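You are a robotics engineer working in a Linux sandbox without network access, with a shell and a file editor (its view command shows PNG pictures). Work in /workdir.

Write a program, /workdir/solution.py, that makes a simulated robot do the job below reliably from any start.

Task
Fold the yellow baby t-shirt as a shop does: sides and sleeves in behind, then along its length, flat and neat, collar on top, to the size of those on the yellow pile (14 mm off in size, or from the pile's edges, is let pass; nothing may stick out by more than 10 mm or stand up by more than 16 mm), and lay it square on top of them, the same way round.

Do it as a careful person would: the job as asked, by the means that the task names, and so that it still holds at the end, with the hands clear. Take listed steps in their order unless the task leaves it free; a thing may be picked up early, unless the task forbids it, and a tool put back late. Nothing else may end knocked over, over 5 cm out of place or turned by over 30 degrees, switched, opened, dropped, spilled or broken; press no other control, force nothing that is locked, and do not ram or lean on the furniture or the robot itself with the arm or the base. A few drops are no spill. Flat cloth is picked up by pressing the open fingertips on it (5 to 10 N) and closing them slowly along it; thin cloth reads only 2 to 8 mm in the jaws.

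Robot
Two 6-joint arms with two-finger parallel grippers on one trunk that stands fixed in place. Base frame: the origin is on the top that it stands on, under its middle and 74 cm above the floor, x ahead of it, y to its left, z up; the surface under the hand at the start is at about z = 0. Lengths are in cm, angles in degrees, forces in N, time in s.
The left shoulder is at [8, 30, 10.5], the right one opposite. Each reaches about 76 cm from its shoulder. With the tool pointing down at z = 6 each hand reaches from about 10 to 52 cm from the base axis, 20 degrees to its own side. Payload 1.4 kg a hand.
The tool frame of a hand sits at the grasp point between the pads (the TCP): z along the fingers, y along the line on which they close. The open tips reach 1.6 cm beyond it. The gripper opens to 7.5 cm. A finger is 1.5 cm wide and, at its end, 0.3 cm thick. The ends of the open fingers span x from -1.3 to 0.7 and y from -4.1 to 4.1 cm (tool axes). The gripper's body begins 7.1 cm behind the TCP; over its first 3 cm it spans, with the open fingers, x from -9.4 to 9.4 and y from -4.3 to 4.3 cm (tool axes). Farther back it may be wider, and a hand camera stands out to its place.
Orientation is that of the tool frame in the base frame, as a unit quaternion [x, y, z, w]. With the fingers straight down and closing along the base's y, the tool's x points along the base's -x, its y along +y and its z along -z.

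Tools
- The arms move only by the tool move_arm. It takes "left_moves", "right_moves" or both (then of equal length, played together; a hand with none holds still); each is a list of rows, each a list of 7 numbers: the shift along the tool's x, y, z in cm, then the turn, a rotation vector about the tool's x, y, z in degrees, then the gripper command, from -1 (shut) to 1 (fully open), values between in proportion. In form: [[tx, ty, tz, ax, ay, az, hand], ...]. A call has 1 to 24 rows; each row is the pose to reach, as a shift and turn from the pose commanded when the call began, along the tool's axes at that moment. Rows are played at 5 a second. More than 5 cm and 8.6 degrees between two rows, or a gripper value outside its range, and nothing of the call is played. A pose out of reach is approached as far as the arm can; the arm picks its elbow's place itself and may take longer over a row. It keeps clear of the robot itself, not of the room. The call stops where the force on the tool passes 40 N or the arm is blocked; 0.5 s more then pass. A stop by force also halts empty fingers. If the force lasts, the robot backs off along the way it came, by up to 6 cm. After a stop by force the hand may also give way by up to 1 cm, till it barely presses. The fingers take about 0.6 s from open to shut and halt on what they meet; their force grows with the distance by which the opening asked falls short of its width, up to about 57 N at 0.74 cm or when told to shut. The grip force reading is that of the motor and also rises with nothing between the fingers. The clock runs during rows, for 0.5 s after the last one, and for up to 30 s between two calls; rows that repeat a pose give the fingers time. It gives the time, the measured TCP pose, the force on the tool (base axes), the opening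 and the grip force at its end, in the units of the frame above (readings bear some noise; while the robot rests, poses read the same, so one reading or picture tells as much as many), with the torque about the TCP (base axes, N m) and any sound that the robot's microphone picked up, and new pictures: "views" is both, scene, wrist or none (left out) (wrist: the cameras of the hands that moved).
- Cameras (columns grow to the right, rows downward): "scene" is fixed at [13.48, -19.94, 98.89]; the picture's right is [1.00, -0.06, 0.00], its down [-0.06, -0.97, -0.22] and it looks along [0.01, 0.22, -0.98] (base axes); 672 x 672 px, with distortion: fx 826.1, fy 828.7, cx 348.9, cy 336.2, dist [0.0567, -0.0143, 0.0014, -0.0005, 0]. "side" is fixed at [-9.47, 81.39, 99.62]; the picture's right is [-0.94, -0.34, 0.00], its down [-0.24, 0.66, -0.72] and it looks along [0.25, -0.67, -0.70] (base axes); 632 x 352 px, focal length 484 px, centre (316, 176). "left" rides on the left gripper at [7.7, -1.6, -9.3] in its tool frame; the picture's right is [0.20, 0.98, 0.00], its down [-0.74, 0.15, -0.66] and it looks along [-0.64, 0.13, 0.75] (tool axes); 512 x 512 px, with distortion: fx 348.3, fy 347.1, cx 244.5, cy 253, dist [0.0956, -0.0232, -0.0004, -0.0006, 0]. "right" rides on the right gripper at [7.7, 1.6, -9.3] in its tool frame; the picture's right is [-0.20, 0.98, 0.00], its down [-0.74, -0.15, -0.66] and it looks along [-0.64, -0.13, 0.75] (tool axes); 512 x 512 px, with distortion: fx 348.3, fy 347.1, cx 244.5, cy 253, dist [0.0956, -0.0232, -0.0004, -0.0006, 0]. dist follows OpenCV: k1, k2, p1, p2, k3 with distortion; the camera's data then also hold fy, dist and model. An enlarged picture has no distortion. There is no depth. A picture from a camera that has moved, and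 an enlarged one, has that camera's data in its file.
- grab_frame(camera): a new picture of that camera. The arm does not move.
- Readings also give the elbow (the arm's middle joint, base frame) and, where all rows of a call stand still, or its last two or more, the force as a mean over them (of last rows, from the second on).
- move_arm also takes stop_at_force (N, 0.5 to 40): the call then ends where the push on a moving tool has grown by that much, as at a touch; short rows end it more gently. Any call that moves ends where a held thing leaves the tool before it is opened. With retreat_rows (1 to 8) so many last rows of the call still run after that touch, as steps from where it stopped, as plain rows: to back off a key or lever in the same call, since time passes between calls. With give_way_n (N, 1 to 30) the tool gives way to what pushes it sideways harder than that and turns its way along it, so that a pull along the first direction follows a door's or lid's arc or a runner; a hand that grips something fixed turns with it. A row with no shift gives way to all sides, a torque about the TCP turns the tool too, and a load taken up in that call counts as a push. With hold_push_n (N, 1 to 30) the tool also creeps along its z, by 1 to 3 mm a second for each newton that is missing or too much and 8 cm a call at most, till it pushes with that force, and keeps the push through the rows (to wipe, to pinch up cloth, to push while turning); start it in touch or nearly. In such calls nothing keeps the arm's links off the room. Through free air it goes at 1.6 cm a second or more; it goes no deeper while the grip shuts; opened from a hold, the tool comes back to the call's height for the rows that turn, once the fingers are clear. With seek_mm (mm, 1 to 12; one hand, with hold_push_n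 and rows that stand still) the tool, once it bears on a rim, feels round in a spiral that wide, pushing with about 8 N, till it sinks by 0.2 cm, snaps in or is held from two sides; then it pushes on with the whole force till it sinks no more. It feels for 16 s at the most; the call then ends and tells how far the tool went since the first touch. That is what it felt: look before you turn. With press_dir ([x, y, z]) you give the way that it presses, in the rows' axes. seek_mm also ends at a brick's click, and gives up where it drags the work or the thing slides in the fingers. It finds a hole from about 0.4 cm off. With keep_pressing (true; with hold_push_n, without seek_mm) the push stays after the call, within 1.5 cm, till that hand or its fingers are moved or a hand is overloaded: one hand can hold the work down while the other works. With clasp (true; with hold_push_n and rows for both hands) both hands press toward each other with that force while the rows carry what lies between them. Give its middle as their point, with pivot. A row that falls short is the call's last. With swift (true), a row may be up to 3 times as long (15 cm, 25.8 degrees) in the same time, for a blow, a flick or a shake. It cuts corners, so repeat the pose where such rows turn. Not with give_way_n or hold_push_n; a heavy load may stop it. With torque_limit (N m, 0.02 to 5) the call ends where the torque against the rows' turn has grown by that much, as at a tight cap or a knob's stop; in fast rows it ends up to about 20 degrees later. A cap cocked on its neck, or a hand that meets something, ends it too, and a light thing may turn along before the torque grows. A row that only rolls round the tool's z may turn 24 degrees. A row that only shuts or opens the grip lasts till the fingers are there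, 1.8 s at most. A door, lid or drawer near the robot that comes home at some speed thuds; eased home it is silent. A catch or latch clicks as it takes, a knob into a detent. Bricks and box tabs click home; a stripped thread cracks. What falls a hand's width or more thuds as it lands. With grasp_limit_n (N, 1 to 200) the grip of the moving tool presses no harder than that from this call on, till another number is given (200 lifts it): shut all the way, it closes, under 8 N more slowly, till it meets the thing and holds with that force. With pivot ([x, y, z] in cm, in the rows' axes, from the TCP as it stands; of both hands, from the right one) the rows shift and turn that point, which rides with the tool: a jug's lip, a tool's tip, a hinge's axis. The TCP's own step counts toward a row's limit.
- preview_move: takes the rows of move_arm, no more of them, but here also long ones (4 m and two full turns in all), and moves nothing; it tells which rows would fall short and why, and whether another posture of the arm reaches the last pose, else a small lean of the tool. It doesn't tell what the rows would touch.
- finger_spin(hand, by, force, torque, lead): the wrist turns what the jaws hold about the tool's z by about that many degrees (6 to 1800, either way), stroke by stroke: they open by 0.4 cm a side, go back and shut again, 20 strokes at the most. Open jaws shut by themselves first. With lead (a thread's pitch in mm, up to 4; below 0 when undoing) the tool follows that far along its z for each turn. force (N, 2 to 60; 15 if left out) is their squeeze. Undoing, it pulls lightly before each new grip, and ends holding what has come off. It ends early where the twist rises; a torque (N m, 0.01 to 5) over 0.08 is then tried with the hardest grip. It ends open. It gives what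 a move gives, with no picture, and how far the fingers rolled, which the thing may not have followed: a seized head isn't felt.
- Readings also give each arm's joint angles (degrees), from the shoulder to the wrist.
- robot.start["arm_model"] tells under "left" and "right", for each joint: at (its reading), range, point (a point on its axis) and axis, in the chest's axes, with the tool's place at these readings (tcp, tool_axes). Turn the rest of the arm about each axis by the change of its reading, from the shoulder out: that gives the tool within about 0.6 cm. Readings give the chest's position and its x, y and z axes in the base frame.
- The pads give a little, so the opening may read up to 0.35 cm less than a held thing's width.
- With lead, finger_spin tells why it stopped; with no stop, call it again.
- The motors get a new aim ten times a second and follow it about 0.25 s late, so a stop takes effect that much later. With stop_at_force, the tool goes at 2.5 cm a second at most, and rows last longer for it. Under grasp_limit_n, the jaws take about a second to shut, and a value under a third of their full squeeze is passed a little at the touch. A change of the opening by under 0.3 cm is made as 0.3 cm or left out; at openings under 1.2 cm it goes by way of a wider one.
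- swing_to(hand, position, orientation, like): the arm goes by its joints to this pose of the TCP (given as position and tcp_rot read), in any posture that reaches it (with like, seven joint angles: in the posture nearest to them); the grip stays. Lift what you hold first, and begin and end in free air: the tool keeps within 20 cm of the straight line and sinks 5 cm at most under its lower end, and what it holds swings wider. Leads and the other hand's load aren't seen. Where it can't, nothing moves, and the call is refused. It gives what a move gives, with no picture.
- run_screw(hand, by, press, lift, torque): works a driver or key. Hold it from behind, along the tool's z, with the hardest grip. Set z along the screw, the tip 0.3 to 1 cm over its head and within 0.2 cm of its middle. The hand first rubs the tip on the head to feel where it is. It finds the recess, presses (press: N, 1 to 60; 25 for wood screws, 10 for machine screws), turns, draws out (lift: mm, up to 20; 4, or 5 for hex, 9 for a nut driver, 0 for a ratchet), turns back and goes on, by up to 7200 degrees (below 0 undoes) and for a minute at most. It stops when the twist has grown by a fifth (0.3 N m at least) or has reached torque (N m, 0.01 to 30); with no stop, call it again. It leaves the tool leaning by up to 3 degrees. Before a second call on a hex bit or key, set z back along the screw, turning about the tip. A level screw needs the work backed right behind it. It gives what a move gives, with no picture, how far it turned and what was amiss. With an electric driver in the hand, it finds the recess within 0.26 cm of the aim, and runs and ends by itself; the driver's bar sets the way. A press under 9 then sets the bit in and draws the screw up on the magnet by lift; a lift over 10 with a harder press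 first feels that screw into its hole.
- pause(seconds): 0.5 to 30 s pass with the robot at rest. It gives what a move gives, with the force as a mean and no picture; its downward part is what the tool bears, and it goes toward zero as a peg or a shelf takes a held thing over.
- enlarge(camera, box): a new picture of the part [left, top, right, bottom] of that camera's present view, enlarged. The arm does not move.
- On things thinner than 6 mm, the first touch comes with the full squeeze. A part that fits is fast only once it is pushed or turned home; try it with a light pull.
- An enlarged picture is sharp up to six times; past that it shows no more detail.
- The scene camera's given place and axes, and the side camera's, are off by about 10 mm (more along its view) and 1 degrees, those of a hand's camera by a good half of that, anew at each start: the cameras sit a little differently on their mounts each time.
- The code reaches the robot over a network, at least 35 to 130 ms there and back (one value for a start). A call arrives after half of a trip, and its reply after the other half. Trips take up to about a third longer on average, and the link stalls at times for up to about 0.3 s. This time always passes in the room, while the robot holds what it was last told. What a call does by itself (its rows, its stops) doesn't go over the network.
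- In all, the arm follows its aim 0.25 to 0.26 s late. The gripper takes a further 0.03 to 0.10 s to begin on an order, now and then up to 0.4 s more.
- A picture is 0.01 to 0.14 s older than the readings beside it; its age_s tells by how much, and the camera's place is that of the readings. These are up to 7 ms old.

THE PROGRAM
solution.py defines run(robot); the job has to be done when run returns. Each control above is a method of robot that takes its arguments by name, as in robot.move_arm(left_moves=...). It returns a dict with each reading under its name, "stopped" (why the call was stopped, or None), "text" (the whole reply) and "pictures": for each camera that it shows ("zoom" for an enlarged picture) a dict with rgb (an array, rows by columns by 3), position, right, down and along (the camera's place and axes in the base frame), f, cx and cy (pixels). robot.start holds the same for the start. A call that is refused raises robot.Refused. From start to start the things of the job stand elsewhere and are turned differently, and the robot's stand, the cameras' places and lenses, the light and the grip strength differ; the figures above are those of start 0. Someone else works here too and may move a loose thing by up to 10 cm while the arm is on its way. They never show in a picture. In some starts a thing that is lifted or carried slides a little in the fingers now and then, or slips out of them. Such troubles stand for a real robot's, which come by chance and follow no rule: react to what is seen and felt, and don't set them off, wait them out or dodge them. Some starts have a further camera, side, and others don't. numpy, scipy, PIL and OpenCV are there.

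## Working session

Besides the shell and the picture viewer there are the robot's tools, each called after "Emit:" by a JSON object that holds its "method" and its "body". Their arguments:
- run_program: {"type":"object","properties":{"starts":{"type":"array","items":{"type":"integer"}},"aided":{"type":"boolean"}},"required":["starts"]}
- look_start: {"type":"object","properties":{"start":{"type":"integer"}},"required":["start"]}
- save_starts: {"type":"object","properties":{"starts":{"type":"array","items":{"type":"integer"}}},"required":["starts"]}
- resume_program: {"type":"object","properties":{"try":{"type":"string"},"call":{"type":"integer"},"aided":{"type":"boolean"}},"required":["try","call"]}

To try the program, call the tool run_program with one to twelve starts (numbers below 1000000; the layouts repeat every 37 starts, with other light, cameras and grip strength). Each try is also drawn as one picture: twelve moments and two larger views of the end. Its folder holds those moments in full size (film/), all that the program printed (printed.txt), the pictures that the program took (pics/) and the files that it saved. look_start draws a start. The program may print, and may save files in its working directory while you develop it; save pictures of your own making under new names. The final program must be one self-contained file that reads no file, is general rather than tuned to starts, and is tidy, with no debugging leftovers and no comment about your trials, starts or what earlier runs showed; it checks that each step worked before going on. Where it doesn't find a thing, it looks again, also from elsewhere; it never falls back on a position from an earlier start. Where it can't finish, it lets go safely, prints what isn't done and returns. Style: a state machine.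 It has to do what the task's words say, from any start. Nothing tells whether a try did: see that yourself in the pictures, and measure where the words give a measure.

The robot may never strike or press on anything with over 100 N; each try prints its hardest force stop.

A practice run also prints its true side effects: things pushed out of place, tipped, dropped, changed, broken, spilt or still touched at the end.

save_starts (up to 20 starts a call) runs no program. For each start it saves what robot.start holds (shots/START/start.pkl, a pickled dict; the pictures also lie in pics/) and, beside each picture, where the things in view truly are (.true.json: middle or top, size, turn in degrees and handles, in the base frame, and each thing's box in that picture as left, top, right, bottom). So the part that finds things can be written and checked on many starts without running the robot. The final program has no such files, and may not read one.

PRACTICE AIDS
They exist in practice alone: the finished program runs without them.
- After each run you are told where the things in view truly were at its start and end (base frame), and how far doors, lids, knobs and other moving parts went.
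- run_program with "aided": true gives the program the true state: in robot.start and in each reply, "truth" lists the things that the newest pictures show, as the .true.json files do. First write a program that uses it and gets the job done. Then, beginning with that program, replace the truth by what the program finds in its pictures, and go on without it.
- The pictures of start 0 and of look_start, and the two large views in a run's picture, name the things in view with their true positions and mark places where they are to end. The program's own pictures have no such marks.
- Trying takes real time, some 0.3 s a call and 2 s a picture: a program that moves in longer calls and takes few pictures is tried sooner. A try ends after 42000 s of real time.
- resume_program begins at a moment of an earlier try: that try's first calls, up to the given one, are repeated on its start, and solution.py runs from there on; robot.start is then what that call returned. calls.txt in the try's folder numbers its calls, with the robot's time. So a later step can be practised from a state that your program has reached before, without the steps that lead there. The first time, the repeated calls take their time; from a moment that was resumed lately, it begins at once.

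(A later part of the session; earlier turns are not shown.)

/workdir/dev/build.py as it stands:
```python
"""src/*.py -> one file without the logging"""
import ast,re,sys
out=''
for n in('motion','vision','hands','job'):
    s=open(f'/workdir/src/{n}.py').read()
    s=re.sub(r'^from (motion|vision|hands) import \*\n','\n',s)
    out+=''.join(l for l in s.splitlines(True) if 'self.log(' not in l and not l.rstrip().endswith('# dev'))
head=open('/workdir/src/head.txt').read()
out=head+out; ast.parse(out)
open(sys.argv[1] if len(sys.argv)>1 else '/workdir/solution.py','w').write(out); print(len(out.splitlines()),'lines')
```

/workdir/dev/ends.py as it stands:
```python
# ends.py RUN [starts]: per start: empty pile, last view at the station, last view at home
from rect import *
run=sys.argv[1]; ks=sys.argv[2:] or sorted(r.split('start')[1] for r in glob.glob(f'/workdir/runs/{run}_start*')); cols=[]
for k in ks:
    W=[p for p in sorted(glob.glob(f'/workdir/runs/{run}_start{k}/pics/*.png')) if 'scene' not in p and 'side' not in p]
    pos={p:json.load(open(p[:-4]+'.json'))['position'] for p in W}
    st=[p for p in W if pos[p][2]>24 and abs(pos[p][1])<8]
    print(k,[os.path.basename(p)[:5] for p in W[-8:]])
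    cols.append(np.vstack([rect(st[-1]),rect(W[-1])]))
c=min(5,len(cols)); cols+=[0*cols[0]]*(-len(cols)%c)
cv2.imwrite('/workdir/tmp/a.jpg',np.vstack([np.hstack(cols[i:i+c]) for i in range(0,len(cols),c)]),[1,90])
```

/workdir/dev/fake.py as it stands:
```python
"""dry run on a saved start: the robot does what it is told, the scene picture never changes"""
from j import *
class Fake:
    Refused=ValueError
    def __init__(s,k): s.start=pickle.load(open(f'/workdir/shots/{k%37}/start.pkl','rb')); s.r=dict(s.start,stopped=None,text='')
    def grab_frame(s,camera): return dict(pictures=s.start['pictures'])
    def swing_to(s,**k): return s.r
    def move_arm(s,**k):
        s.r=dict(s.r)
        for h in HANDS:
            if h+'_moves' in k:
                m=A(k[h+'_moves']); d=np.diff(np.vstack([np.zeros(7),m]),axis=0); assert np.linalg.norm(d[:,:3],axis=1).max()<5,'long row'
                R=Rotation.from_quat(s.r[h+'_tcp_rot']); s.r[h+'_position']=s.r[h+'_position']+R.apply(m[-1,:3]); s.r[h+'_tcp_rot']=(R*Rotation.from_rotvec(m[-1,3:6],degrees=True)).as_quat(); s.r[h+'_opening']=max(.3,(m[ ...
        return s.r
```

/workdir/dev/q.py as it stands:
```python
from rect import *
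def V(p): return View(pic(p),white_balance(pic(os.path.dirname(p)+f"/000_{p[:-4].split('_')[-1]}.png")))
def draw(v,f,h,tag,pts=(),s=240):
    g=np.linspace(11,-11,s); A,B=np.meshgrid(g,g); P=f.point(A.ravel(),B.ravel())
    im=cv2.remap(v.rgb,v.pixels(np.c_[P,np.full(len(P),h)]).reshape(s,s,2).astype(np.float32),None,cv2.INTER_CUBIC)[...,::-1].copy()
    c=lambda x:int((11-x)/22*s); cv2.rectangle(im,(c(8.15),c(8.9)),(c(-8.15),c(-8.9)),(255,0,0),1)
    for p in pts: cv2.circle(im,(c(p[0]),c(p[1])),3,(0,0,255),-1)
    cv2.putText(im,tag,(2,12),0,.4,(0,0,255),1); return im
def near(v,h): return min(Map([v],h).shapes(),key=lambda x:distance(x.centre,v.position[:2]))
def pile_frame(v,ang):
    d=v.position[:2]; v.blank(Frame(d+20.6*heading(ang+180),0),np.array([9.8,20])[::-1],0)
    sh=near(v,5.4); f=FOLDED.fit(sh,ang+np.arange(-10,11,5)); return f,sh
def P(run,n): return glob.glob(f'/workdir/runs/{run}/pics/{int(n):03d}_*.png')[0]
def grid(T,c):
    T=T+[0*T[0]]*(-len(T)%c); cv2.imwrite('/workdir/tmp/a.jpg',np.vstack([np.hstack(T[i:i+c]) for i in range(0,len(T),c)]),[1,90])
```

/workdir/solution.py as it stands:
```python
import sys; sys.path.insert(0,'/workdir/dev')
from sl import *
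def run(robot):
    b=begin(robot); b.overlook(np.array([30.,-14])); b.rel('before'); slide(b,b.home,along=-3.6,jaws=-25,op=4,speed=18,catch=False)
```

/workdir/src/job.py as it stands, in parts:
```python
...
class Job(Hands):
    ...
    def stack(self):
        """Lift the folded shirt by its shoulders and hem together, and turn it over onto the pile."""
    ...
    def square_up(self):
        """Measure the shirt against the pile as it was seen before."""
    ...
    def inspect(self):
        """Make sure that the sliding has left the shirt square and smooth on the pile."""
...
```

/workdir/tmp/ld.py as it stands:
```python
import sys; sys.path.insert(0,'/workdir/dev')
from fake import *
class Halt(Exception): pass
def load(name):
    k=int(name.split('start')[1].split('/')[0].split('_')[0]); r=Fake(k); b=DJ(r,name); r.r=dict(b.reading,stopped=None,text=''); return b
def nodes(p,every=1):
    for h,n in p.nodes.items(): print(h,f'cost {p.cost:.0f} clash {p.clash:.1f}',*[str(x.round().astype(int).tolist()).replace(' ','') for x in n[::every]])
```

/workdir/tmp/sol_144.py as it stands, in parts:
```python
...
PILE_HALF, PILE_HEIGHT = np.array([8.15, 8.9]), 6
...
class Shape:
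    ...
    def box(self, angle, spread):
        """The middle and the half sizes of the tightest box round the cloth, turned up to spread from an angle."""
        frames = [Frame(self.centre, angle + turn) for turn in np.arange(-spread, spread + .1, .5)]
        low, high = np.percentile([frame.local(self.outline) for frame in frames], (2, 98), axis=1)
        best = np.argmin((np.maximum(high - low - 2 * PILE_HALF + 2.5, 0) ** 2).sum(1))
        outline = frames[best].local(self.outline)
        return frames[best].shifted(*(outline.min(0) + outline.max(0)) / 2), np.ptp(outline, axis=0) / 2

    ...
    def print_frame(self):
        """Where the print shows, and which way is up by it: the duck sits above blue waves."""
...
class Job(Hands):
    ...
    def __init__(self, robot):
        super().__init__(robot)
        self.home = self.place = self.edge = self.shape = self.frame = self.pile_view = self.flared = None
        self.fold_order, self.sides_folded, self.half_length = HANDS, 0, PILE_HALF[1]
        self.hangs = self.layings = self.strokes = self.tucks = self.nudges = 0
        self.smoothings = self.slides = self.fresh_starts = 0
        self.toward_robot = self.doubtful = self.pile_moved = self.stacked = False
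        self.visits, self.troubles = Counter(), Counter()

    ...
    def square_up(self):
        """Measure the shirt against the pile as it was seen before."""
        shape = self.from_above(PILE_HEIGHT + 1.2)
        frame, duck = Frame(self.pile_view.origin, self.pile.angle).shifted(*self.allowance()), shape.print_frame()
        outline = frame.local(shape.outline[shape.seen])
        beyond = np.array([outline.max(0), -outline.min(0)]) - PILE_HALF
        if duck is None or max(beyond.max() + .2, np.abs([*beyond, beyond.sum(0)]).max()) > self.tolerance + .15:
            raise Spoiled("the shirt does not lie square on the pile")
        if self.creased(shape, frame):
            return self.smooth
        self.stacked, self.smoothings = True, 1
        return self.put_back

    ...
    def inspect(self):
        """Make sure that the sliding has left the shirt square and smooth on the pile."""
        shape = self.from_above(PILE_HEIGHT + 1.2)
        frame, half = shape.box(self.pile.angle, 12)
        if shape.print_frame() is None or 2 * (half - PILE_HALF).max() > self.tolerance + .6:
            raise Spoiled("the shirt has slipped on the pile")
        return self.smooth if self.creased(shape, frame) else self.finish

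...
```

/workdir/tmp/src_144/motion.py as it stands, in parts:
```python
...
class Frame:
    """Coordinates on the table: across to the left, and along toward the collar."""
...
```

View /workdir/tmp/a.jpg

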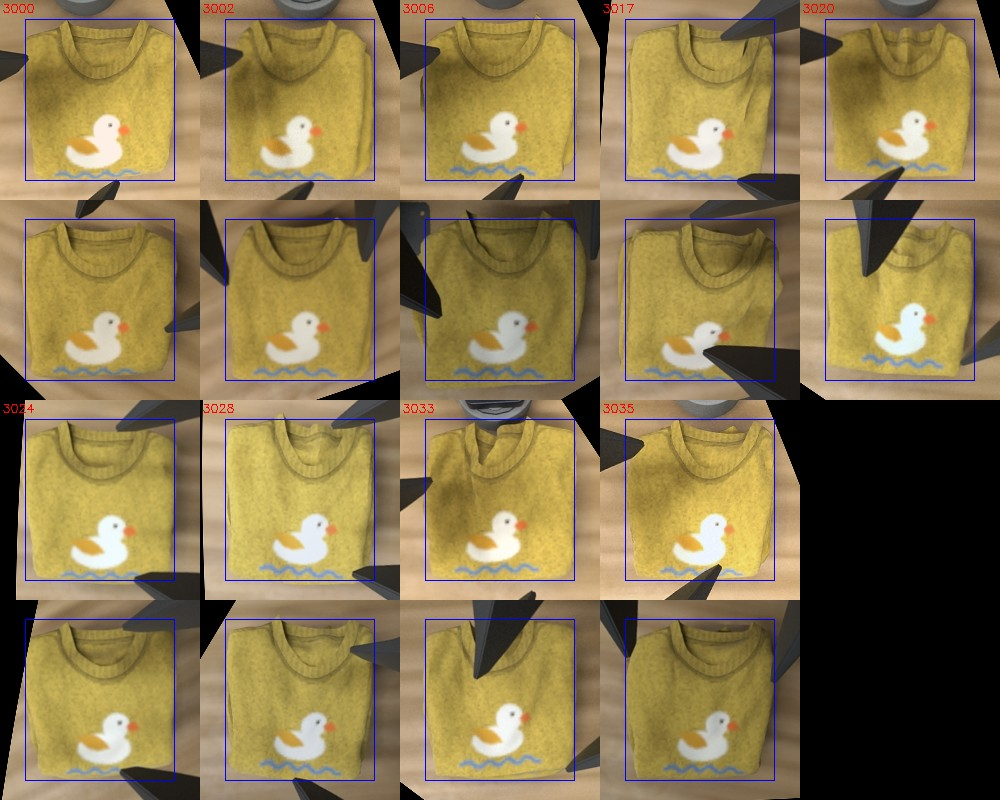

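```bash
cd /workdir && python3 - <<'E'
import sys; sys.path.insert(0,'/workdir/dev'); from ed import *
sub(J,"self.frame = self.pile_view = self.flared = None","self.frame = self.pile_view = self.flared = self.proportion = None")
sub(J,"        self.stacked, self.smoothings = True, 1\n","        self.stacked, self.smoothings, self.proportion = True, 1, np.divide(*shape.box(frame.angle, 12)[1])\n")
sub(J,'''        if shape.print_frame() is None or 2 * (half - PILE_HALF).max() > self.tolerance + .6:
''','''        widened = 2 * (half[0] - self.proportion * half[1])
        if shape.print_frame() is None or max(2 * (half - PILE_HALF).max() - .6, widened - .1) > self.tolerance:
''')
E
python3 dev/build.py && python3 dev/unused.py; cp solution.py tmp/sol_148.py; rm -rf tmp/src_148; cp -r src tmp/src_148; awk 'length>130' solution.py | wc -l; diff tmp/sol_144.py solution.py
```

```text
1974 lines
longest 137 []
4
1235c1235
<     def drag(self, way, height, turn=0, press=0, jaws=None):
---
>     def drag(self, way, height, turn=0, press=0, jaws=None, opening=WIDE):
1250c1250
<         self.play(plan, -2, opening=WIDE)
---
>         self.play(plan, -2, opening=opening)
1352,1353c1352,1354
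< LANDING_DRIFT, SLIDING_DRIFT = np.array([-.15, .4]), .45
< PILE_PRESS = 13
---
> # How far from where it is aimed (across, along) the shirt comes to rest when it is turned over.
> DRIFT_TOWARD, DRIFT_AWAY = np.array([-.15, .4]), np.array([-.15, .7])
> PILE_PRESS, PRESS_BELOW = 13, 3.6
1405c1406
<         self.home = self.place = self.edge = self.shape = self.frame = self.pile_view = self.flared = None
---
>         self.home = self.place = self.edge = self.shape = self.frame = self.pile_view = self.flared = self.proportion = None
1546c1547
<         On a shirt, the fingers go side by side, since one that led would bear all the load and roll the layers off.
---
>         On a shirt, the fingers keep off the collar and go side by side, since one that led would roll the layers off.
1562c1563,1565
<                 self.drag(way, self.pile_top - 1.3, 1.1 * turn, PILE_PRESS, pile.angle + np.clip(abreast, -25, 25))
---
>                 room = min(distance(point, self.arm[h].base) for h in HANDS for point in way) - 12
>                 way = way - np.clip(room, 0, PRESS_BELOW) * heading(pile.angle + turn * shares_along(way))
>                 self.drag(way, self.pile_top - 1.3, 1.1 * turn, PILE_PRESS, pile.angle + np.clip(abreast, -25, 25), 4)
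1819,1822d1821
<     def allowance(self):
<         """How far off the pile's middle the shirt has to lie, since sliding the pile back will shift it a little."""
<         return -SLIDING_DRIFT * unit(self.pile.local(self.home.origin))
< 
1852c1851,1852
<         goal = self.pile.shifted(*self.allowance() - LANDING_DRIFT, 180)
---
>         slopes, drift = (SLOPES_TOWARD, DRIFT_TOWARD) if self.toward_robot else (SLOPES_AWAY, DRIFT_AWAY)
>         goal = self.pile.shifted(*-drift, 180)
1855d1854
<         slopes = SLOPES_TOWARD if self.toward_robot else SLOPES_AWAY
1892c1891
<         frame, duck = Frame(self.pile_view.origin, self.pile.angle).shifted(*self.allowance()), shape.print_frame()
---
>         frame, duck = Frame(self.pile_view.origin, self.pile.angle), shape.print_frame()
1899c1898
<         self.stacked, self.smoothings = True, 1
---
>         self.stacked, self.smoothings, self.proportion = True, 1, np.divide(*shape.box(frame.angle, 12)[1])
1922c1921,1922
<         if shape.print_frame() is None or 2 * (half - PILE_HALF).max() > self.tolerance + .6:
---
>         widened = 2 * (half[0] - self.proportion * half[1])
>         if shape.print_frame() is None or max(2 * (half - PILE_HALF).max() - .6, widened - .1) > self.tolerance:
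```

```bash
cd /workdir && ls runs/131_start75/*.pkl runs/131_start76/*.pkl | grep -i stack; cat > tmp/d28.py <<'E'
from ld import *
import glob
sys.argv=sys.argv[:1]
import q
for name,pics in ((glob.glob('/workdir/runs/131_start75/stack_*.pkl')[0],('144_start3000',178,213)),(glob.glob('/workdir/runs/131_start76/stack_*.pkl')[0],('144_start3017',202,235))):
    b=load(name[len('/workdir/runs/'):-4]); r=pics[0]
    W=[p for p in sorted(glob.glob(f'/workdir/runs/{r}/pics/*.png')) if 'scene' not in p and 'side' not in p]
    fr,half=b.shape.box(b.frame.angle,40); b.find_packet=lambda s=0:(fr,half); b.confirm=lambda s:None; b.pinch=lambda g:None
    v=q.V(q.P(r,pics[1])); f,sh=q.pile_frame(v,180*b.toward_robot); b.from_above=lambda *a:sh
    print(Job.stack(b).__name__)
    b.from_above=lambda *a:q.near(q.V(q.P(r,pics[2])),7.2); b.smoothings=3; b.pile=f
    try: print(Job.square_up(b).__name__,b.proportion)
    except Trouble as t: print(t)
    b.from_above=lambda *a:q.near(q.V(W[-1]),7.2); b.pile=Frame((0,0),215 if b.toward_robot else 341)
    try: print(Job.inspect(b).__name__)
    except Trouble as t: print(t)
E
cd tmp/dry && export PYTHONPATH=$PYTHONPATH:/workdir/tmp; python3 ../d28.py 2>&1 | tail -20
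```

```text
runs/131_start75/check_stack_182.pkl
runs/131_start75/stack_169.pkl
runs/131_start76/check_stack_187.pkl
runs/131_start76/stack_174.pkl
check_stack
put_back 0.9790257748781528
finish
check_stack
put_back 0.9388935000914936
the shirt has slipped on the pile
```

Emit:
{"method": "run_program", "body": {"starts": [4033,4037,4039,4041,4044,4045,4048,4054,4057,4062]}}

```text
start 4033: the program ran to its end; ended at 592 s after 229 calls; force stops 0; side effects: none; picture: runs/148_start4033/film.png
truly, at the start (base frame, cm): yellow baby t-shirt middle [20.5, 1.5, 1.7], its own corners (two of the hem, then the upper outer ends) [[21.0, 5.8, 0.2], [18.4, 2.6, 0.2], [28.9, -4.2, 0.2], [13.4, -1.0, 1.2]], the middle of its top edge [16.7, 9.4, 0.3], 35% lying open; folded baby t-shirt middle [22.5, -26.2, 5.0], turned -89.0 degrees; folded baby t-shirt middle [22.9, -26.9, 3.0], turned -88.0 degrees; folded baby t-shirt middle [23.2, -26.4, 1.0], turned -91.0 degrees; rose sample pack middle [15.0, 54.5, 1.2], turned -95.0 degrees
truly, at the end (base frame, cm): yellow baby t-shirt middle [20.5, -26.7, 7.2], its own corners (two of the hem, then the upper outer ends) [[26.2, -22.3, 6.4], [26.2, -30.8, 6.6], [21.0, -25.2, 7.7], [26.0, -30.8, 6.9]], the middle of its top edge [29.0, -26.9, 6.2], 28% lying open; folded baby t-shirt middle [21.0, -26.2, 5.0], turned -89.0 degrees; folded baby t-shirt middle [21.5, -26.8, 3.0], turned -88.0 degrees; folded baby t-shirt middle [21.8, -26.3, 1.0], turned -91.0 degrees
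put_back: a pose is out of reach

start 4037: the program ran to its end; ended at 711 s after 258 calls; force stops 0; side effects: none; picture: runs/148_start4037/film.png
truly, at the start (base frame, cm): yellow baby t-shirt middle [19.4, -1.1, 1.7], its own corners (two of the hem, then the upper outer ends) [[20.6, 3.1, 0.2], [17.5, 0.3, 0.2], [26.6, -8.2, 0.2], [11.9, -2.3, 1.2]], the middle of its top edge [17.0, 7.4, 0.3], 35% lying open; folded baby t-shirt middle [24.2, -21.5, 5.0], turned -120.0 degrees; folded baby t-shirt middle [23.9, -22.5, 3.0], turned -119.0 degrees; folded baby t-shirt middle [24.7, -22.1, 1.0], turned -122.0 degrees; camomile sample pack middle [24.5, 54.5, 1.2], turned -88.0 degrees; aloe sample pack middle [5.5, 54.5, 1.2], turned -86.0 degrees
truly, at the end (base frame, cm): yellow baby t-shirt middle [23.0, -22.3, 7.1], its own corners (two of the hem, then the upper outer ends) [[30.5, -22.2, 6.7], [27.1, -27.5, 7.1], [25.9, -20.6, 7.2], [25.9, -27.3, 7.2]], the middle of its top edge [30.9, -26.1, 6.2], 28% lying open; folded baby t-shirt middle [23.7, -22.2, 5.0], turned -114.0 degrees; folded baby t-shirt middle [23.5, -23.5, 3.0], turned -113.0 degrees; folded baby t-shirt middle [24.2, -23.0, 1.0], turned -115.0 degrees
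truly, parts that move: teal sample box inner wall turns from 90 (shut) to 0 (open) degrees: -0 at the start, -0 to -0 on the way, -0 at the end; teal sample box wall top turns from 90 (shut) to 0 (open) degrees: -0 at the start, -0 to -0 on the way, -0 at the end; teal sample box front wall turns from 90 (shut) to 0 (open) degrees: -0 at the start, -0 to -0 on the way, -0 at the end; teal sample box left front ear turns from 90 (shut) to 0 (open) degrees: -0 at the start, -0 to -0 on the way, -0 at the end; teal sample box left side turns from 90 (shut) to 0 (open) degrees: 0 at the start, 0 to 0 on the way, 0 at the end; teal sample box right front ear turns from 90 (shut) to 0 (open) degrees: -0 at the start, -0 to -0 on the way, -0 at the end; teal sample box right side turns from 90 (shut) to 0 (open) degrees: 0 at the start, 0 to 0 on the way, 0 at the end
put_back: a pose is out of reach

start 4039: the program ran to its end; ended at 644 s after 243 calls; force stops 0; side effects: none; picture: runs/148_start4039/film.png
truly, at the start (base frame, cm): yellow baby t-shirt middle [23.7, 16.8, 1.7], its own corners (two of the hem, then the upper outer ends) [[20.3, 14.1, 0.2], [24.4, 14.6, 0.2], [21.6, 26.8, 0.2], [30.5, 13.6, 1.2]], the middle of its top edge [20.8, 8.5, 0.3], 34% lying open; aloe sample pack middle [39.5, -34.5, 1.2], turned 94.0 degrees; rose sample pack middle [30.0, -34.5, 1.2], turned 85.0 degrees; camomile sample pack middle [20.5, -34.5, 1.2], turned 92.0 degrees; teal sample box inner wall middle [30.0, -48.2, 0.2], turned to -0.0 degrees (shut 90.0, open 0.0); teal sample box wall top middle [30.0, -50.9, 0.2], turned to -0.0 degrees (shut 90.0, open 0.0); teal sample box left front ear middle [42.6, -53.6, 0.2], turned to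 -0.0 degrees (shut 90.0, open 0.0); teal sample box front wall middle [30.0, -53.7, 0.2], turned to -0.0 degrees (shut 90.0, open 0.0); folded baby t-shirt middle [19.3, 54.0, 5.0], turned 95.0 degrees; folded baby t-shirt middle [18.8, 54.3, 3.0], turned 96.0 degrees; folded baby t-shirt middle [18.3, 53.9, 1.0], turned 94.0 degrees; teal sample box right front ear middle [17.4, -53.6, 0.2], turned to -0.0 degrees (shut 90.0, open 0.0); teal sample box middle [30.0, -64.8, 0.2], turned -180.0 degrees; teal sample box right side middle [17.4, -64.8, 0.2], turned to 0.0 degrees (shut 90.0, open 0.0)
truly, at the end (base frame, cm): yellow baby t-shirt middle [19.8, 53.4, 7.1], its own corners (two of the hem, then the upper outer ends) [[15.3, 49.4, 6.6], [13.0, 59.5, 6.8], [15.4, 50.0, 7.6], [15.5, 57.0, 6.5]], the middle of its top edge [11.0, 52.6, 6.2], 27% lying open; aloe sample pack middle [39.5, -34.5, 1.2], turned 94.0 degrees; rose sample pack middle [30.0, -34.5, 1.2], turned 85.0 degrees; camomile sample pack middle [20.5, -34.5, 1.2], turned 92.0 degrees; teal sample box inner wall middle [30.0, -48.2, 0.2], turned to -0.0 degrees (shut 90.0, open 0.0); teal sample box wall top middle [30.0, -50.9, 0.2], turned to -0.0 degrees (shut 90.0, open 0.0)
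truly, parts that move: teal sample box inner wall turns from 90 (shut) to 0 (open) degrees: -0 at the start, -0 to -0 on the way, -0 at the end; teal sample box wall top turns from 90 (shut) to 0 (open) degrees: -0 at the start, -0 to -0 on the way, -0 at the end; teal sample box left front ear turns from 90 (shut) to 0 (open) degrees: -0 at the start, -0 to -0 on the way, -0 at the end; teal sample box front wall turns from 90 (shut) to 0 (open) degrees: -0 at the start, -0 to -0 on the way, -0 at the end; teal sample box right front ear turns from 90 (shut) to 0 (open) degrees: -0 at the start, -0 to -0 on the way, -0 at the end; teal sample box right side turns from 90 (shut) to 0 (open) degrees: 0 at the start, 0 to 0 on the way, 0 at the end

start 4041: the program ran to its end; ended at 1140 s after 399 calls; force stops 0; side effects: none; picture: runs/148_start4041/film.png
truly, at the start (base frame, cm): yellow baby t-shirt middle [30.4, 22.0, 1.7], its own corners (two of the hem, then the upper outer ends) [[28.2, 18.2, 0.2], [31.9, 20.1, 0.2], [25.0, 30.6, 0.2], [37.9, 21.4, 1.2]], the middle of its top edge [30.6, 13.2, 0.3], 35% lying open; aloe sample pack middle [39.5, -34.5, 1.2], turned 94.0 degrees; rose sample pack middle [30.0, -34.5, 1.2], turned 85.0 degrees; camomile sample pack middle [20.5, -34.5, 1.2], turned 92.0 degrees; teal sample box inner wall middle [30.0, -48.2, 0.2], turned to -0.0 degrees (shut 90.0, open 0.0); folded baby t-shirt middle [22.6, 51.8, 5.0], turned 89.0 degrees; folded baby t-shirt middle [22.3, 52.5, 3.0], turned 90.0 degrees; folded baby t-shirt middle [21.9, 52.1, 1.0], turned 88.0 degrees; teal sample box right front ear middle [17.4, -53.6, 0.2], turned to -0.0 degrees (shut 90.0, open 0.0)
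truly, at the end (base frame, cm): yellow baby t-shirt middle [22.8, 52.6, 7.1], its own corners (two of the hem, then the upper outer ends) [[16.1, 48.1, 7.3], [16.4, 53.6, 7.0], [18.6, 49.9, 7.1], [19.0, 56.3, 7.0]], the middle of its top edge [14.4, 51.0, 7.0], 27% lying open; aloe sample pack middle [39.5, -34.5, 1.2], turned 94.0 degrees; rose sample pack middle [30.0, -34.5, 1.2], turned 85.0 degrees; camomile sample pack middle [20.5, -34.5, 1.2], turned 92.0 degrees; teal sample box inner wall middle [30.0, -48.2, 0.2], turned to -0.0 degrees (shut 90.0, open 0.0); folded baby t-shirt middle [22.3, 52.5, 5.0], turned 105.0 degrees
truly, parts that move: teal sample box inner wall turns from 90 (shut) to 0 (open) degrees: -0 at the start, -0 to -0 on the way, -0 at the end; teal sample box right front ear turns from 90 (shut) to 0 (open) degrees: -0 at the start, -0 to -0 on the way, -0 at the end; teal sample box left front ear turns from 90 (shut) to 0 (open) degrees: -0 at the start, -0 to -0 on the way, -0 at the end; teal sample box wall top turns from 90 (shut) to 0 (open) degrees: -0 at the start, -0 to -0 on the way, -0 at the end; teal sample box front wall turns from 90 (shut) to 0 (open) degrees: -0 at the start, -0 to -0 on the way, -0 at the end; teal sample box right side turns from 90 (shut) to 0 (open) degrees: 0 at the start, 0 to 0 on the way, 0 at the end; teal sample box right back ear turns from 90 (shut) to 0 (open) degrees: 0 at the start, 0 to 0 on the way, 0 at the end; teal sample box right lid wing turns from 90 (shut) to 0 (open) degrees: 0 at the start, 0 to 0 on the way, 0 at the end
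check_sides: the right side is not folded straight

start 4044: the program ran to its end; ended at 667 s after 256 calls; force stops 0; side effects: none; picture: runs/148_start4044/film.png
truly, at the start (base frame, cm): yellow baby t-shirt middle [24.3, 9.9, 1.7], its own corners (two of the hem, then the upper outer ends) [[22.5, 6.0, 0.2], [26.0, 8.3, 0.2], [18.0, 17.9, 0.2], [31.8, 10.2, 1.2]], the middle of its top edge [25.5, 1.3, 0.3], 35% lying open; folded baby t-shirt middle [31.4, 39.5, 5.0], turned 87.0 degrees; aloe sample pack middle [39.5, -39.5, 1.2], turned 94.0 degrees; folded baby t-shirt middle [31.3, 40.5, 3.0], turned 88.0 degrees; folded baby t-shirt middle [30.7, 40.1, 1.0], turned 85.0 degrees; rose sample pack middle [30.0, -39.5, 1.2], turned 85.0 degrees; camomile sample pack middle [20.5, -39.5, 1.2], turned 92.0 degrees
truly, at the end (base frame, cm): yellow baby t-shirt middle [32.4, 39.8, 7.1], its own corners (two of the hem, then the upper outer ends) [[26.0, 37.0, 7.0], [26.7, 43.3, 7.2], [31.3, 35.8, 7.5], [30.0, 43.0, 7.1]], the middle of its top edge [23.6, 39.8, 6.2], 27% lying open; folded baby t-shirt middle [31.2, 39.9, 5.0], turned 90.0 degrees; aloe sample pack middle [39.5, -39.5, 1.2], turned 94.0 degrees; folded baby t-shirt middle [30.9, 40.6, 3.0], turned 91.0 degrees; rose sample pack middle [30.0, -39.5, 1.2], turned 85.0 degrees; folded baby t-shirt middle [30.4, 40.0, 1.0], turned 88.0 degrees; camomile sample pack middle [20.5, -39.5, 1.2], turned 92.0 degrees
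tuck_hem: the fingers do not get hold of the cloth

start 4045: the program ran to its end; ended at 1294 s after 412 calls; force stops 0; side effects: none; picture: runs/148_start4045/film.png
truly, at the start (base frame, cm): yellow baby t-shirt middle [15.9, 3.9, 1.7], its own corners (two of the hem, then the upper outer ends) [[18.6, 7.3, 0.2], [14.7, 6.0, 0.2], [19.8, -5.4, 0.2], [8.5, 5.7, 1.2]], the middle of its top edge [17.0, 12.6, 0.3], 34% lying open; folded baby t-shirt middle [24.6, -26.9, 5.0], turned -74.0 degrees; folded baby t-shirt middle [25.0, -27.0, 3.0], turned -72.0 degrees; folded baby t-shirt middle [25.4, -26.3, 1.0], turned -75.0 degrees; camomile sample pack middle [24.5, 54.5, 1.2], turned -88.0 degrees; rose sample pack middle [15.0, 54.5, 1.2], turned -95.0 degrees; aloe sample pack middle [5.5, 54.5, 1.2], turned -86.0 degrees
truly, at the end (base frame, cm): yellow baby t-shirt middle [27.4, 0.5, 0.7], its own corners (two of the hem, then the upper outer ends) [[42.2, 13.0, 1.0], [40.2, -10.6, 0.2], [22.8, -17.9, 1.4], [24.1, 19.3, 1.0]], the middle of its top edge [29.8, -0.1, 0.6], 65% lying open; folded baby t-shirt middle [24.1, -25.6, 5.0], turned -75.0 degrees; folded baby t-shirt middle [24.5, -25.8, 3.0], turned -74.0 degrees; folded baby t-shirt middle [24.9, -25.1, 1.0], turned -76.0 degrees
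truly, parts that move: teal sample box inner wall turns from 90 (shut) to 0 (open) degrees: -0 at the start, -0 to -0 on the way, -0 at the end; teal sample box wall top turns from 90 (shut) to 0 (open) degrees: -0 at the start, -0 to -0 on the way, -0 at the end; teal sample box front wall turns from 90 (shut) to 0 (open) degrees: -0 at the start, -0 to -0 on the way, -0 at the end; teal sample box left front ear turns from 90 (shut) to 0 (open) degrees: -0 at the start, -0 to -0 on the way, -0 at the end; teal sample box right front ear turns from 90 (shut) to 0 (open) degrees: -0 at the start, -0 to -0 on the way, -0 at the end; teal sample box left side turns from 90 (shut) to 0 (open) degrees: 0 at the start, 0 to 0 on the way, 0 at the end; teal sample box right side turns from 90 (shut) to 0 (open) degrees: 0 at the start, 0 to 0 on the way, 0 at the end
check_sides: no clear path for the arms
check_sides: no clear path for the arms
fold_length: no clear path for the arms
press: no clear path for the arms
press: no clear path for the arms
press: no clear path for the arms
turn_packet: the folded shirt is rumpled
Not done: the shirt does not lie folded and square on the pile.

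start 4048: the program ran to its end; ended at 666 s after 254 calls; force stops 0; side effects: none; picture: runs/148_start4048/film.png
truly, at the start (base frame, cm): yellow baby t-shirt middle [35.4, 10.8, 1.7], its own corners (two of the hem, then the upper outer ends) [[31.8, 8.4, 0.2], [35.9, 8.6, 0.2], [34.0, 20.9, 0.2], [42.0, 7.2, 1.2]], the middle of its top edge [32.0, 2.8, 0.3], 35% lying open; aloe sample pack middle [39.5, -39.5, 1.2], turned 94.0 degrees; rose sample pack middle [30.0, -39.5, 1.2], turned 85.0 degrees; folded baby t-shirt middle [23.9, 41.3, 5.0], turned 71.0 degrees; folded baby t-shirt middle [24.1, 43.0, 3.0], turned 72.0 degrees; folded baby t-shirt middle [23.4, 42.5, 1.0], turned 70.0 degrees; camomile sample pack middle [20.5, -39.5, 1.2], turned 92.0 degrees; teal sample box inner wall middle [30.0, -53.2, 0.2], turned to -0.0 degrees (shut 90.0, open 0.0); teal sample box wall top middle [30.0, -55.9, 0.2], turned to -0.0 degrees (shut 90.0, open 0.0); teal sample box front wall middle [30.0, -58.7, 0.2], turned to -0.0 degrees (shut 90.0, open 0.0); teal sample box right front ear middle [17.4, -58.6, 0.2], turned to -0.0 degrees (shut 90.0, open 0.0)
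truly, at the end (base frame, cm): yellow baby t-shirt middle [25.6, 43.0, 7.2], its own corners (two of the hem, then the upper outer ends) [[21.6, 37.8, 7.3], [21.1, 46.2, 6.9], [26.7, 44.5, 7.2], [20.2, 44.6, 7.0]], the middle of its top edge [17.8, 45.1, 6.7], 29% lying open; aloe sample pack middle [39.5, -39.5, 1.2], turned 94.0 degrees; rose sample pack middle [30.0, -39.5, 1.2], turned 85.0 degrees; folded baby t-shirt middle [24.2, 41.6, 5.0], turned 84.0 degrees; folded baby t-shirt middle [24.1, 42.8, 3.0], turned 85.0 degrees; folded baby t-shirt middle [23.5, 42.4, 1.0], turned 82.0 degrees; camomile sample pack middle [20.5, -39.5, 1.2], turned 92.0 degrees
truly, parts that move: teal sample box inner wall turns from 90 (shut) to 0 (open) degrees: -0 at the start, -0 to -0 on the way, -0 at the end; teal sample box wall top turns from 90 (shut) to 0 (open) degrees: -0 at the start, -0 to -0 on the way, -0 at the end; teal sample box front wall turns from 90 (shut) to 0 (open) degrees: -0 at the start, -0 to -0 on the way, -0 at the end; teal sample box right front ear turns from 90 (shut) to 0 (open) degrees: -0 at the start, -0 to -0 on the way, -0 at the end; teal sample box right side turns from 90 (shut) to 0 (open) degrees: 0 at the start, 0 to 0 on the way, 0 at the end

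start 4054: the program ran to its end; ended at 1269 s after 425 calls; force stops 0; side effects: none; picture: runs/148_start4054/film.png
truly, at the start (base frame, cm): yellow baby t-shirt middle [18.8, 3.4, 1.7], its own corners (two of the hem, then the upper outer ends) [[15.7, 0.4, 0.2], [19.8, 1.3, 0.2], [15.9, 13.1, 0.2], [26.0, 0.9, 1.2]], the middle of its top edge [16.8, -5.1, 0.3], 35% lying open; folded baby t-shirt middle [25.3, 30.6, 5.0], turned 73.0 degrees; folded baby t-shirt middle [25.4, 32.2, 3.0], turned 74.0 degrees; folded baby t-shirt middle [24.8, 31.8, 1.0], turned 72.0 degrees; aloe sample pack middle [34.5, -54.5, 1.2], turned 94.0 degrees; rose sample pack middle [25.0, -54.5, 1.2], turned 85.0 degrees; teal sample box inner wall middle [25.0, -68.2, 0.2], turned to -0.0 degrees (shut 90.0, open 0.0)
truly, at the end (base frame, cm): yellow baby t-shirt middle [32.0, -1.1, 0.5], its own corners (two of the hem, then the upper outer ends) [[15.6, -13.0, 1.9], [15.0, 11.5, 1.0], [42.3, 17.9, 0.3], [37.9, -20.1, 0.1]], the middle of its top edge [46.9, -3.0, -0.1], 91% lying open; folded baby t-shirt middle [25.7, 29.8, 5.0], turned 76.0 degrees; folded baby t-shirt middle [25.7, 31.4, 3.0], turned 78.0 degrees; folded baby t-shirt middle [25.0, 30.9, 1.0], turned 75.0 degrees
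truly, parts that move: teal sample box inner wall turns from 90 (shut) to 0 (open) degrees: -0 at the start, -0 to -0 on the way, -0 at the end; teal sample box wall top turns from 90 (shut) to 0 (open) degrees: -0 at the start, -0 to -0 on the way, -0 at the end; teal sample box right front ear turns from 90 (shut) to 0 (open) degrees: -0 at the start, -0 to -0 on the way, -0 at the end; teal sample box front wall turns from 90 (shut) to 0 (open) degrees: -0 at the start, -0 to -0 on the way, -0 at the end; teal sample box left front ear turns from 90 (shut) to 0 (open) degrees: -0 at the start, -0 to -0 on the way, -0 at the end; teal sample box right side turns from 90 (shut) to 0 (open) degrees: 0 at the start, 0 to 0 on the way, 0 at the end; teal sample box left side turns from 90 (shut) to 0 (open) degrees: 0 at the start, 0 to 0 on the way, 0 at the end
inspect: the shirt has slipped on the pile
Not done: the shirt does not lie folded and square on the pile.

start 4057: the program ran to its end; ended at 597 s after 228 calls; force stops 0; side effects: none; picture: runs/148_start4057/film.png
truly, at the start (base frame, cm): yellow baby t-shirt middle [23.7, 18.8, 1.7], its own corners (two of the hem, then the upper outer ends) [[21.0, 15.4, 0.2], [24.9, 16.7, 0.2], [19.7, 28.0, 0.2], [31.1, 17.1, 1.2]], the middle of its top edge [22.7, 10.1, 0.3], 35% lying open; aloe sample pack middle [34.5, -39.5, 1.2], turned 94.0 degrees; rose sample pack middle [25.0, -39.5, 1.2], turned 85.0 degrees; folded baby t-shirt middle [27.3, 45.3, 5.0], turned 113.0 degrees; folded baby t-shirt middle [26.9, 45.5, 3.0], turned 114.0 degrees; folded baby t-shirt middle [26.6, 44.6, 1.0], turned 112.0 degrees; camomile sample pack middle [15.5, -39.5, 1.2], turned 92.0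 degrees
truly, at the end (base frame, cm): yellow baby t-shirt middle [28.1, 46.3, 7.1], its own corners (two of the hem, then the upper outer ends) [[24.5, 38.9, 6.6], [21.2, 45.6, 7.3], [25.9, 43.9, 7.0], [22.4, 45.5, 7.2]], the middle of its top edge [19.2, 45.3, 6.9], 29% lying open; aloe sample pack middle [34.5, -39.5, 1.2], turned 94.0 degrees; rose sample pack middle [25.0, -39.5, 1.2], turned 85.0 degrees; folded baby t-shirt middle [26.6, 44.7, 5.0], turned 112.0 degrees; folded baby t-shirt middle [26.2, 44.8, 3.0], turned 113.0 degrees; folded baby t-shirt middle [25.9, 44.0, 1.0], turned 110.0 degrees; camomile sample pack middle [15.5, -39.5, 1.2], turned 92.0 degrees

start 4062: the program ran to its end; ended at 987 s after 349 calls; force stops 0; side effects: none; picture: runs/148_start4062/film.png
truly, at the start (base frame, cm): yellow baby t-shirt middle [20.3, -3.3, 1.7], its own corners (two of the hem, then the upper outer ends) [[22.5, 0.5, 0.2], [18.8, -1.4, 0.2], [25.7, -11.9, 0.2], [12.8, -2.7, 1.2]], the middle of its top edge [20.0, 5.5, 0.3], 35% lying open; folded baby t-shirt middle [29.6, -31.2, 5.0], turned -52.0 degrees; folded baby t-shirt middle [30.1, -31.9, 3.0], turned -51.0 degrees; folded baby t-shirt middle [30.1, -31.1, 1.0], turned -54.0 degrees; camomile sample pack middle [24.5, 54.5, 1.2], turned -88.0 degrees; rose sample pack middle [15.0, 54.5, 1.2], turned -95.0 degrees; aloe sample pack middle [5.5, 54.5, 1.2], turned -86.0 degrees
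truly, at the end (base frame, cm): yellow baby t-shirt middle [28.4, -32.8, 7.2], its own corners (two of the hem, then the upper outer ends) [[30.9, -25.8, 6.4], [32.1, -32.1, 7.0], [30.2, -35.5, 6.5], [29.5, -30.4, 6.3]], the middle of its top edge [35.8, -27.4, 6.2], 28% lying open; folded baby t-shirt middle [29.1, -31.8, 5.0], turned -56.0 degrees; folded baby t-shirt middle [29.5, -32.5, 3.0], turned -54.0 degrees; folded baby t-shirt middle [29.6, -31.6, 1.0], turned -57.0 degrees
truly, parts that move: teal sample box inner wall turns from 90 (shut) to 0 (open) degrees: -0 at the start, -0 to -0 on the way, -0 at the end; teal sample box front wall turns from 90 (shut) to 0 (open) degrees: -0 at the start, -0 to -0 on the way, -0 at the end; teal sample box left side turns from 90 (shut) to 0 (open) degrees: 0 at the start, 0 to 0 on the way, 0 at the end
```

```bash
cd /workdir; python3 - <<'E'
import sys; sys.path.insert(0,'dev'); from rel import rel
rel(4033,(20.5,-26.7),(29,-26.9),(21,-26.2),-89)
rel(4037,(23,-22.3),(30.9,-26.1),(23.7,-22.2),-114)
rel(4041,(22.8,52.6),(14.4,51),(22.3,52.5),105)
rel(4044,(32.4,39.8),(23.6,39.8),(31.2,39.9),90)
rel(4048,(25.6,43),(17.8,45.1),(24.2,41.6),84)
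rel(4057,(28.1,46.3),(19.2,45.3),(26.6,44.7),112)
rel(4062,(28.4,-32.8),(35.8,-27.4),(29.1,-31.8),-56)
E
python3 dev/ends.py 148
```

```text
4033 mid [-0.5 -0.5] neck [-0.8  8. ]
4037 mid [-0.4 -0.6] neck [-0.6  8.2]
4041 mid [ 0.  -0.5] neck [-0.6  8. ]
4044 mid [ 0.1 -1.2] neck [0.1 7.6]
4048 mid [-1.5 -1.2] neck [-2.8  6.7]
4057 mid [-0.9 -2. ] neck [-3.3  6.6]
4062 mid [-0.4 -1.1] neck [-0.1  8. ]
4033 ['100_l', '100_r', '118_l', '128_l', '137_r', '199_r', '233_r', '256_r']
4037 ['164_l', '175_l', '193_l', '197_l', '206_l', '233_r', '265_r', '283_r']
4039 ['170_l', '183_r', '186_r', '188_r', '223_r', '243_r', '264_l', '270_l']
4041 ['313_l', '325_r', '357_r', '377_r', '391_l', '400_l', '406_l', '425_l']
4044 ['107_l', '117_l', '127_r', '137_r', '155_r', '221_r', '256_r', '279_l']
4045 ['404_r', '406_l', '406_r', '417_r', '419_l', '419_r', '430_r', '439_r']
4048 ['151_r', '160_r', '204_l', '217_r', '219_r', '252_r', '270_l', '276_l']
4054 ['416_l', '416_r', '427_r', '429_l', '429_r', '440_r', '447_r', '448_r']
4057 ['121_l', '130_r', '180_l', '192_r', '194_r', '228_r', '248_l', '254_l']
4062 ['228_r', '249_l', '258_l', '267_r', '313_r', '323_r', '355_r', '372_r']
```

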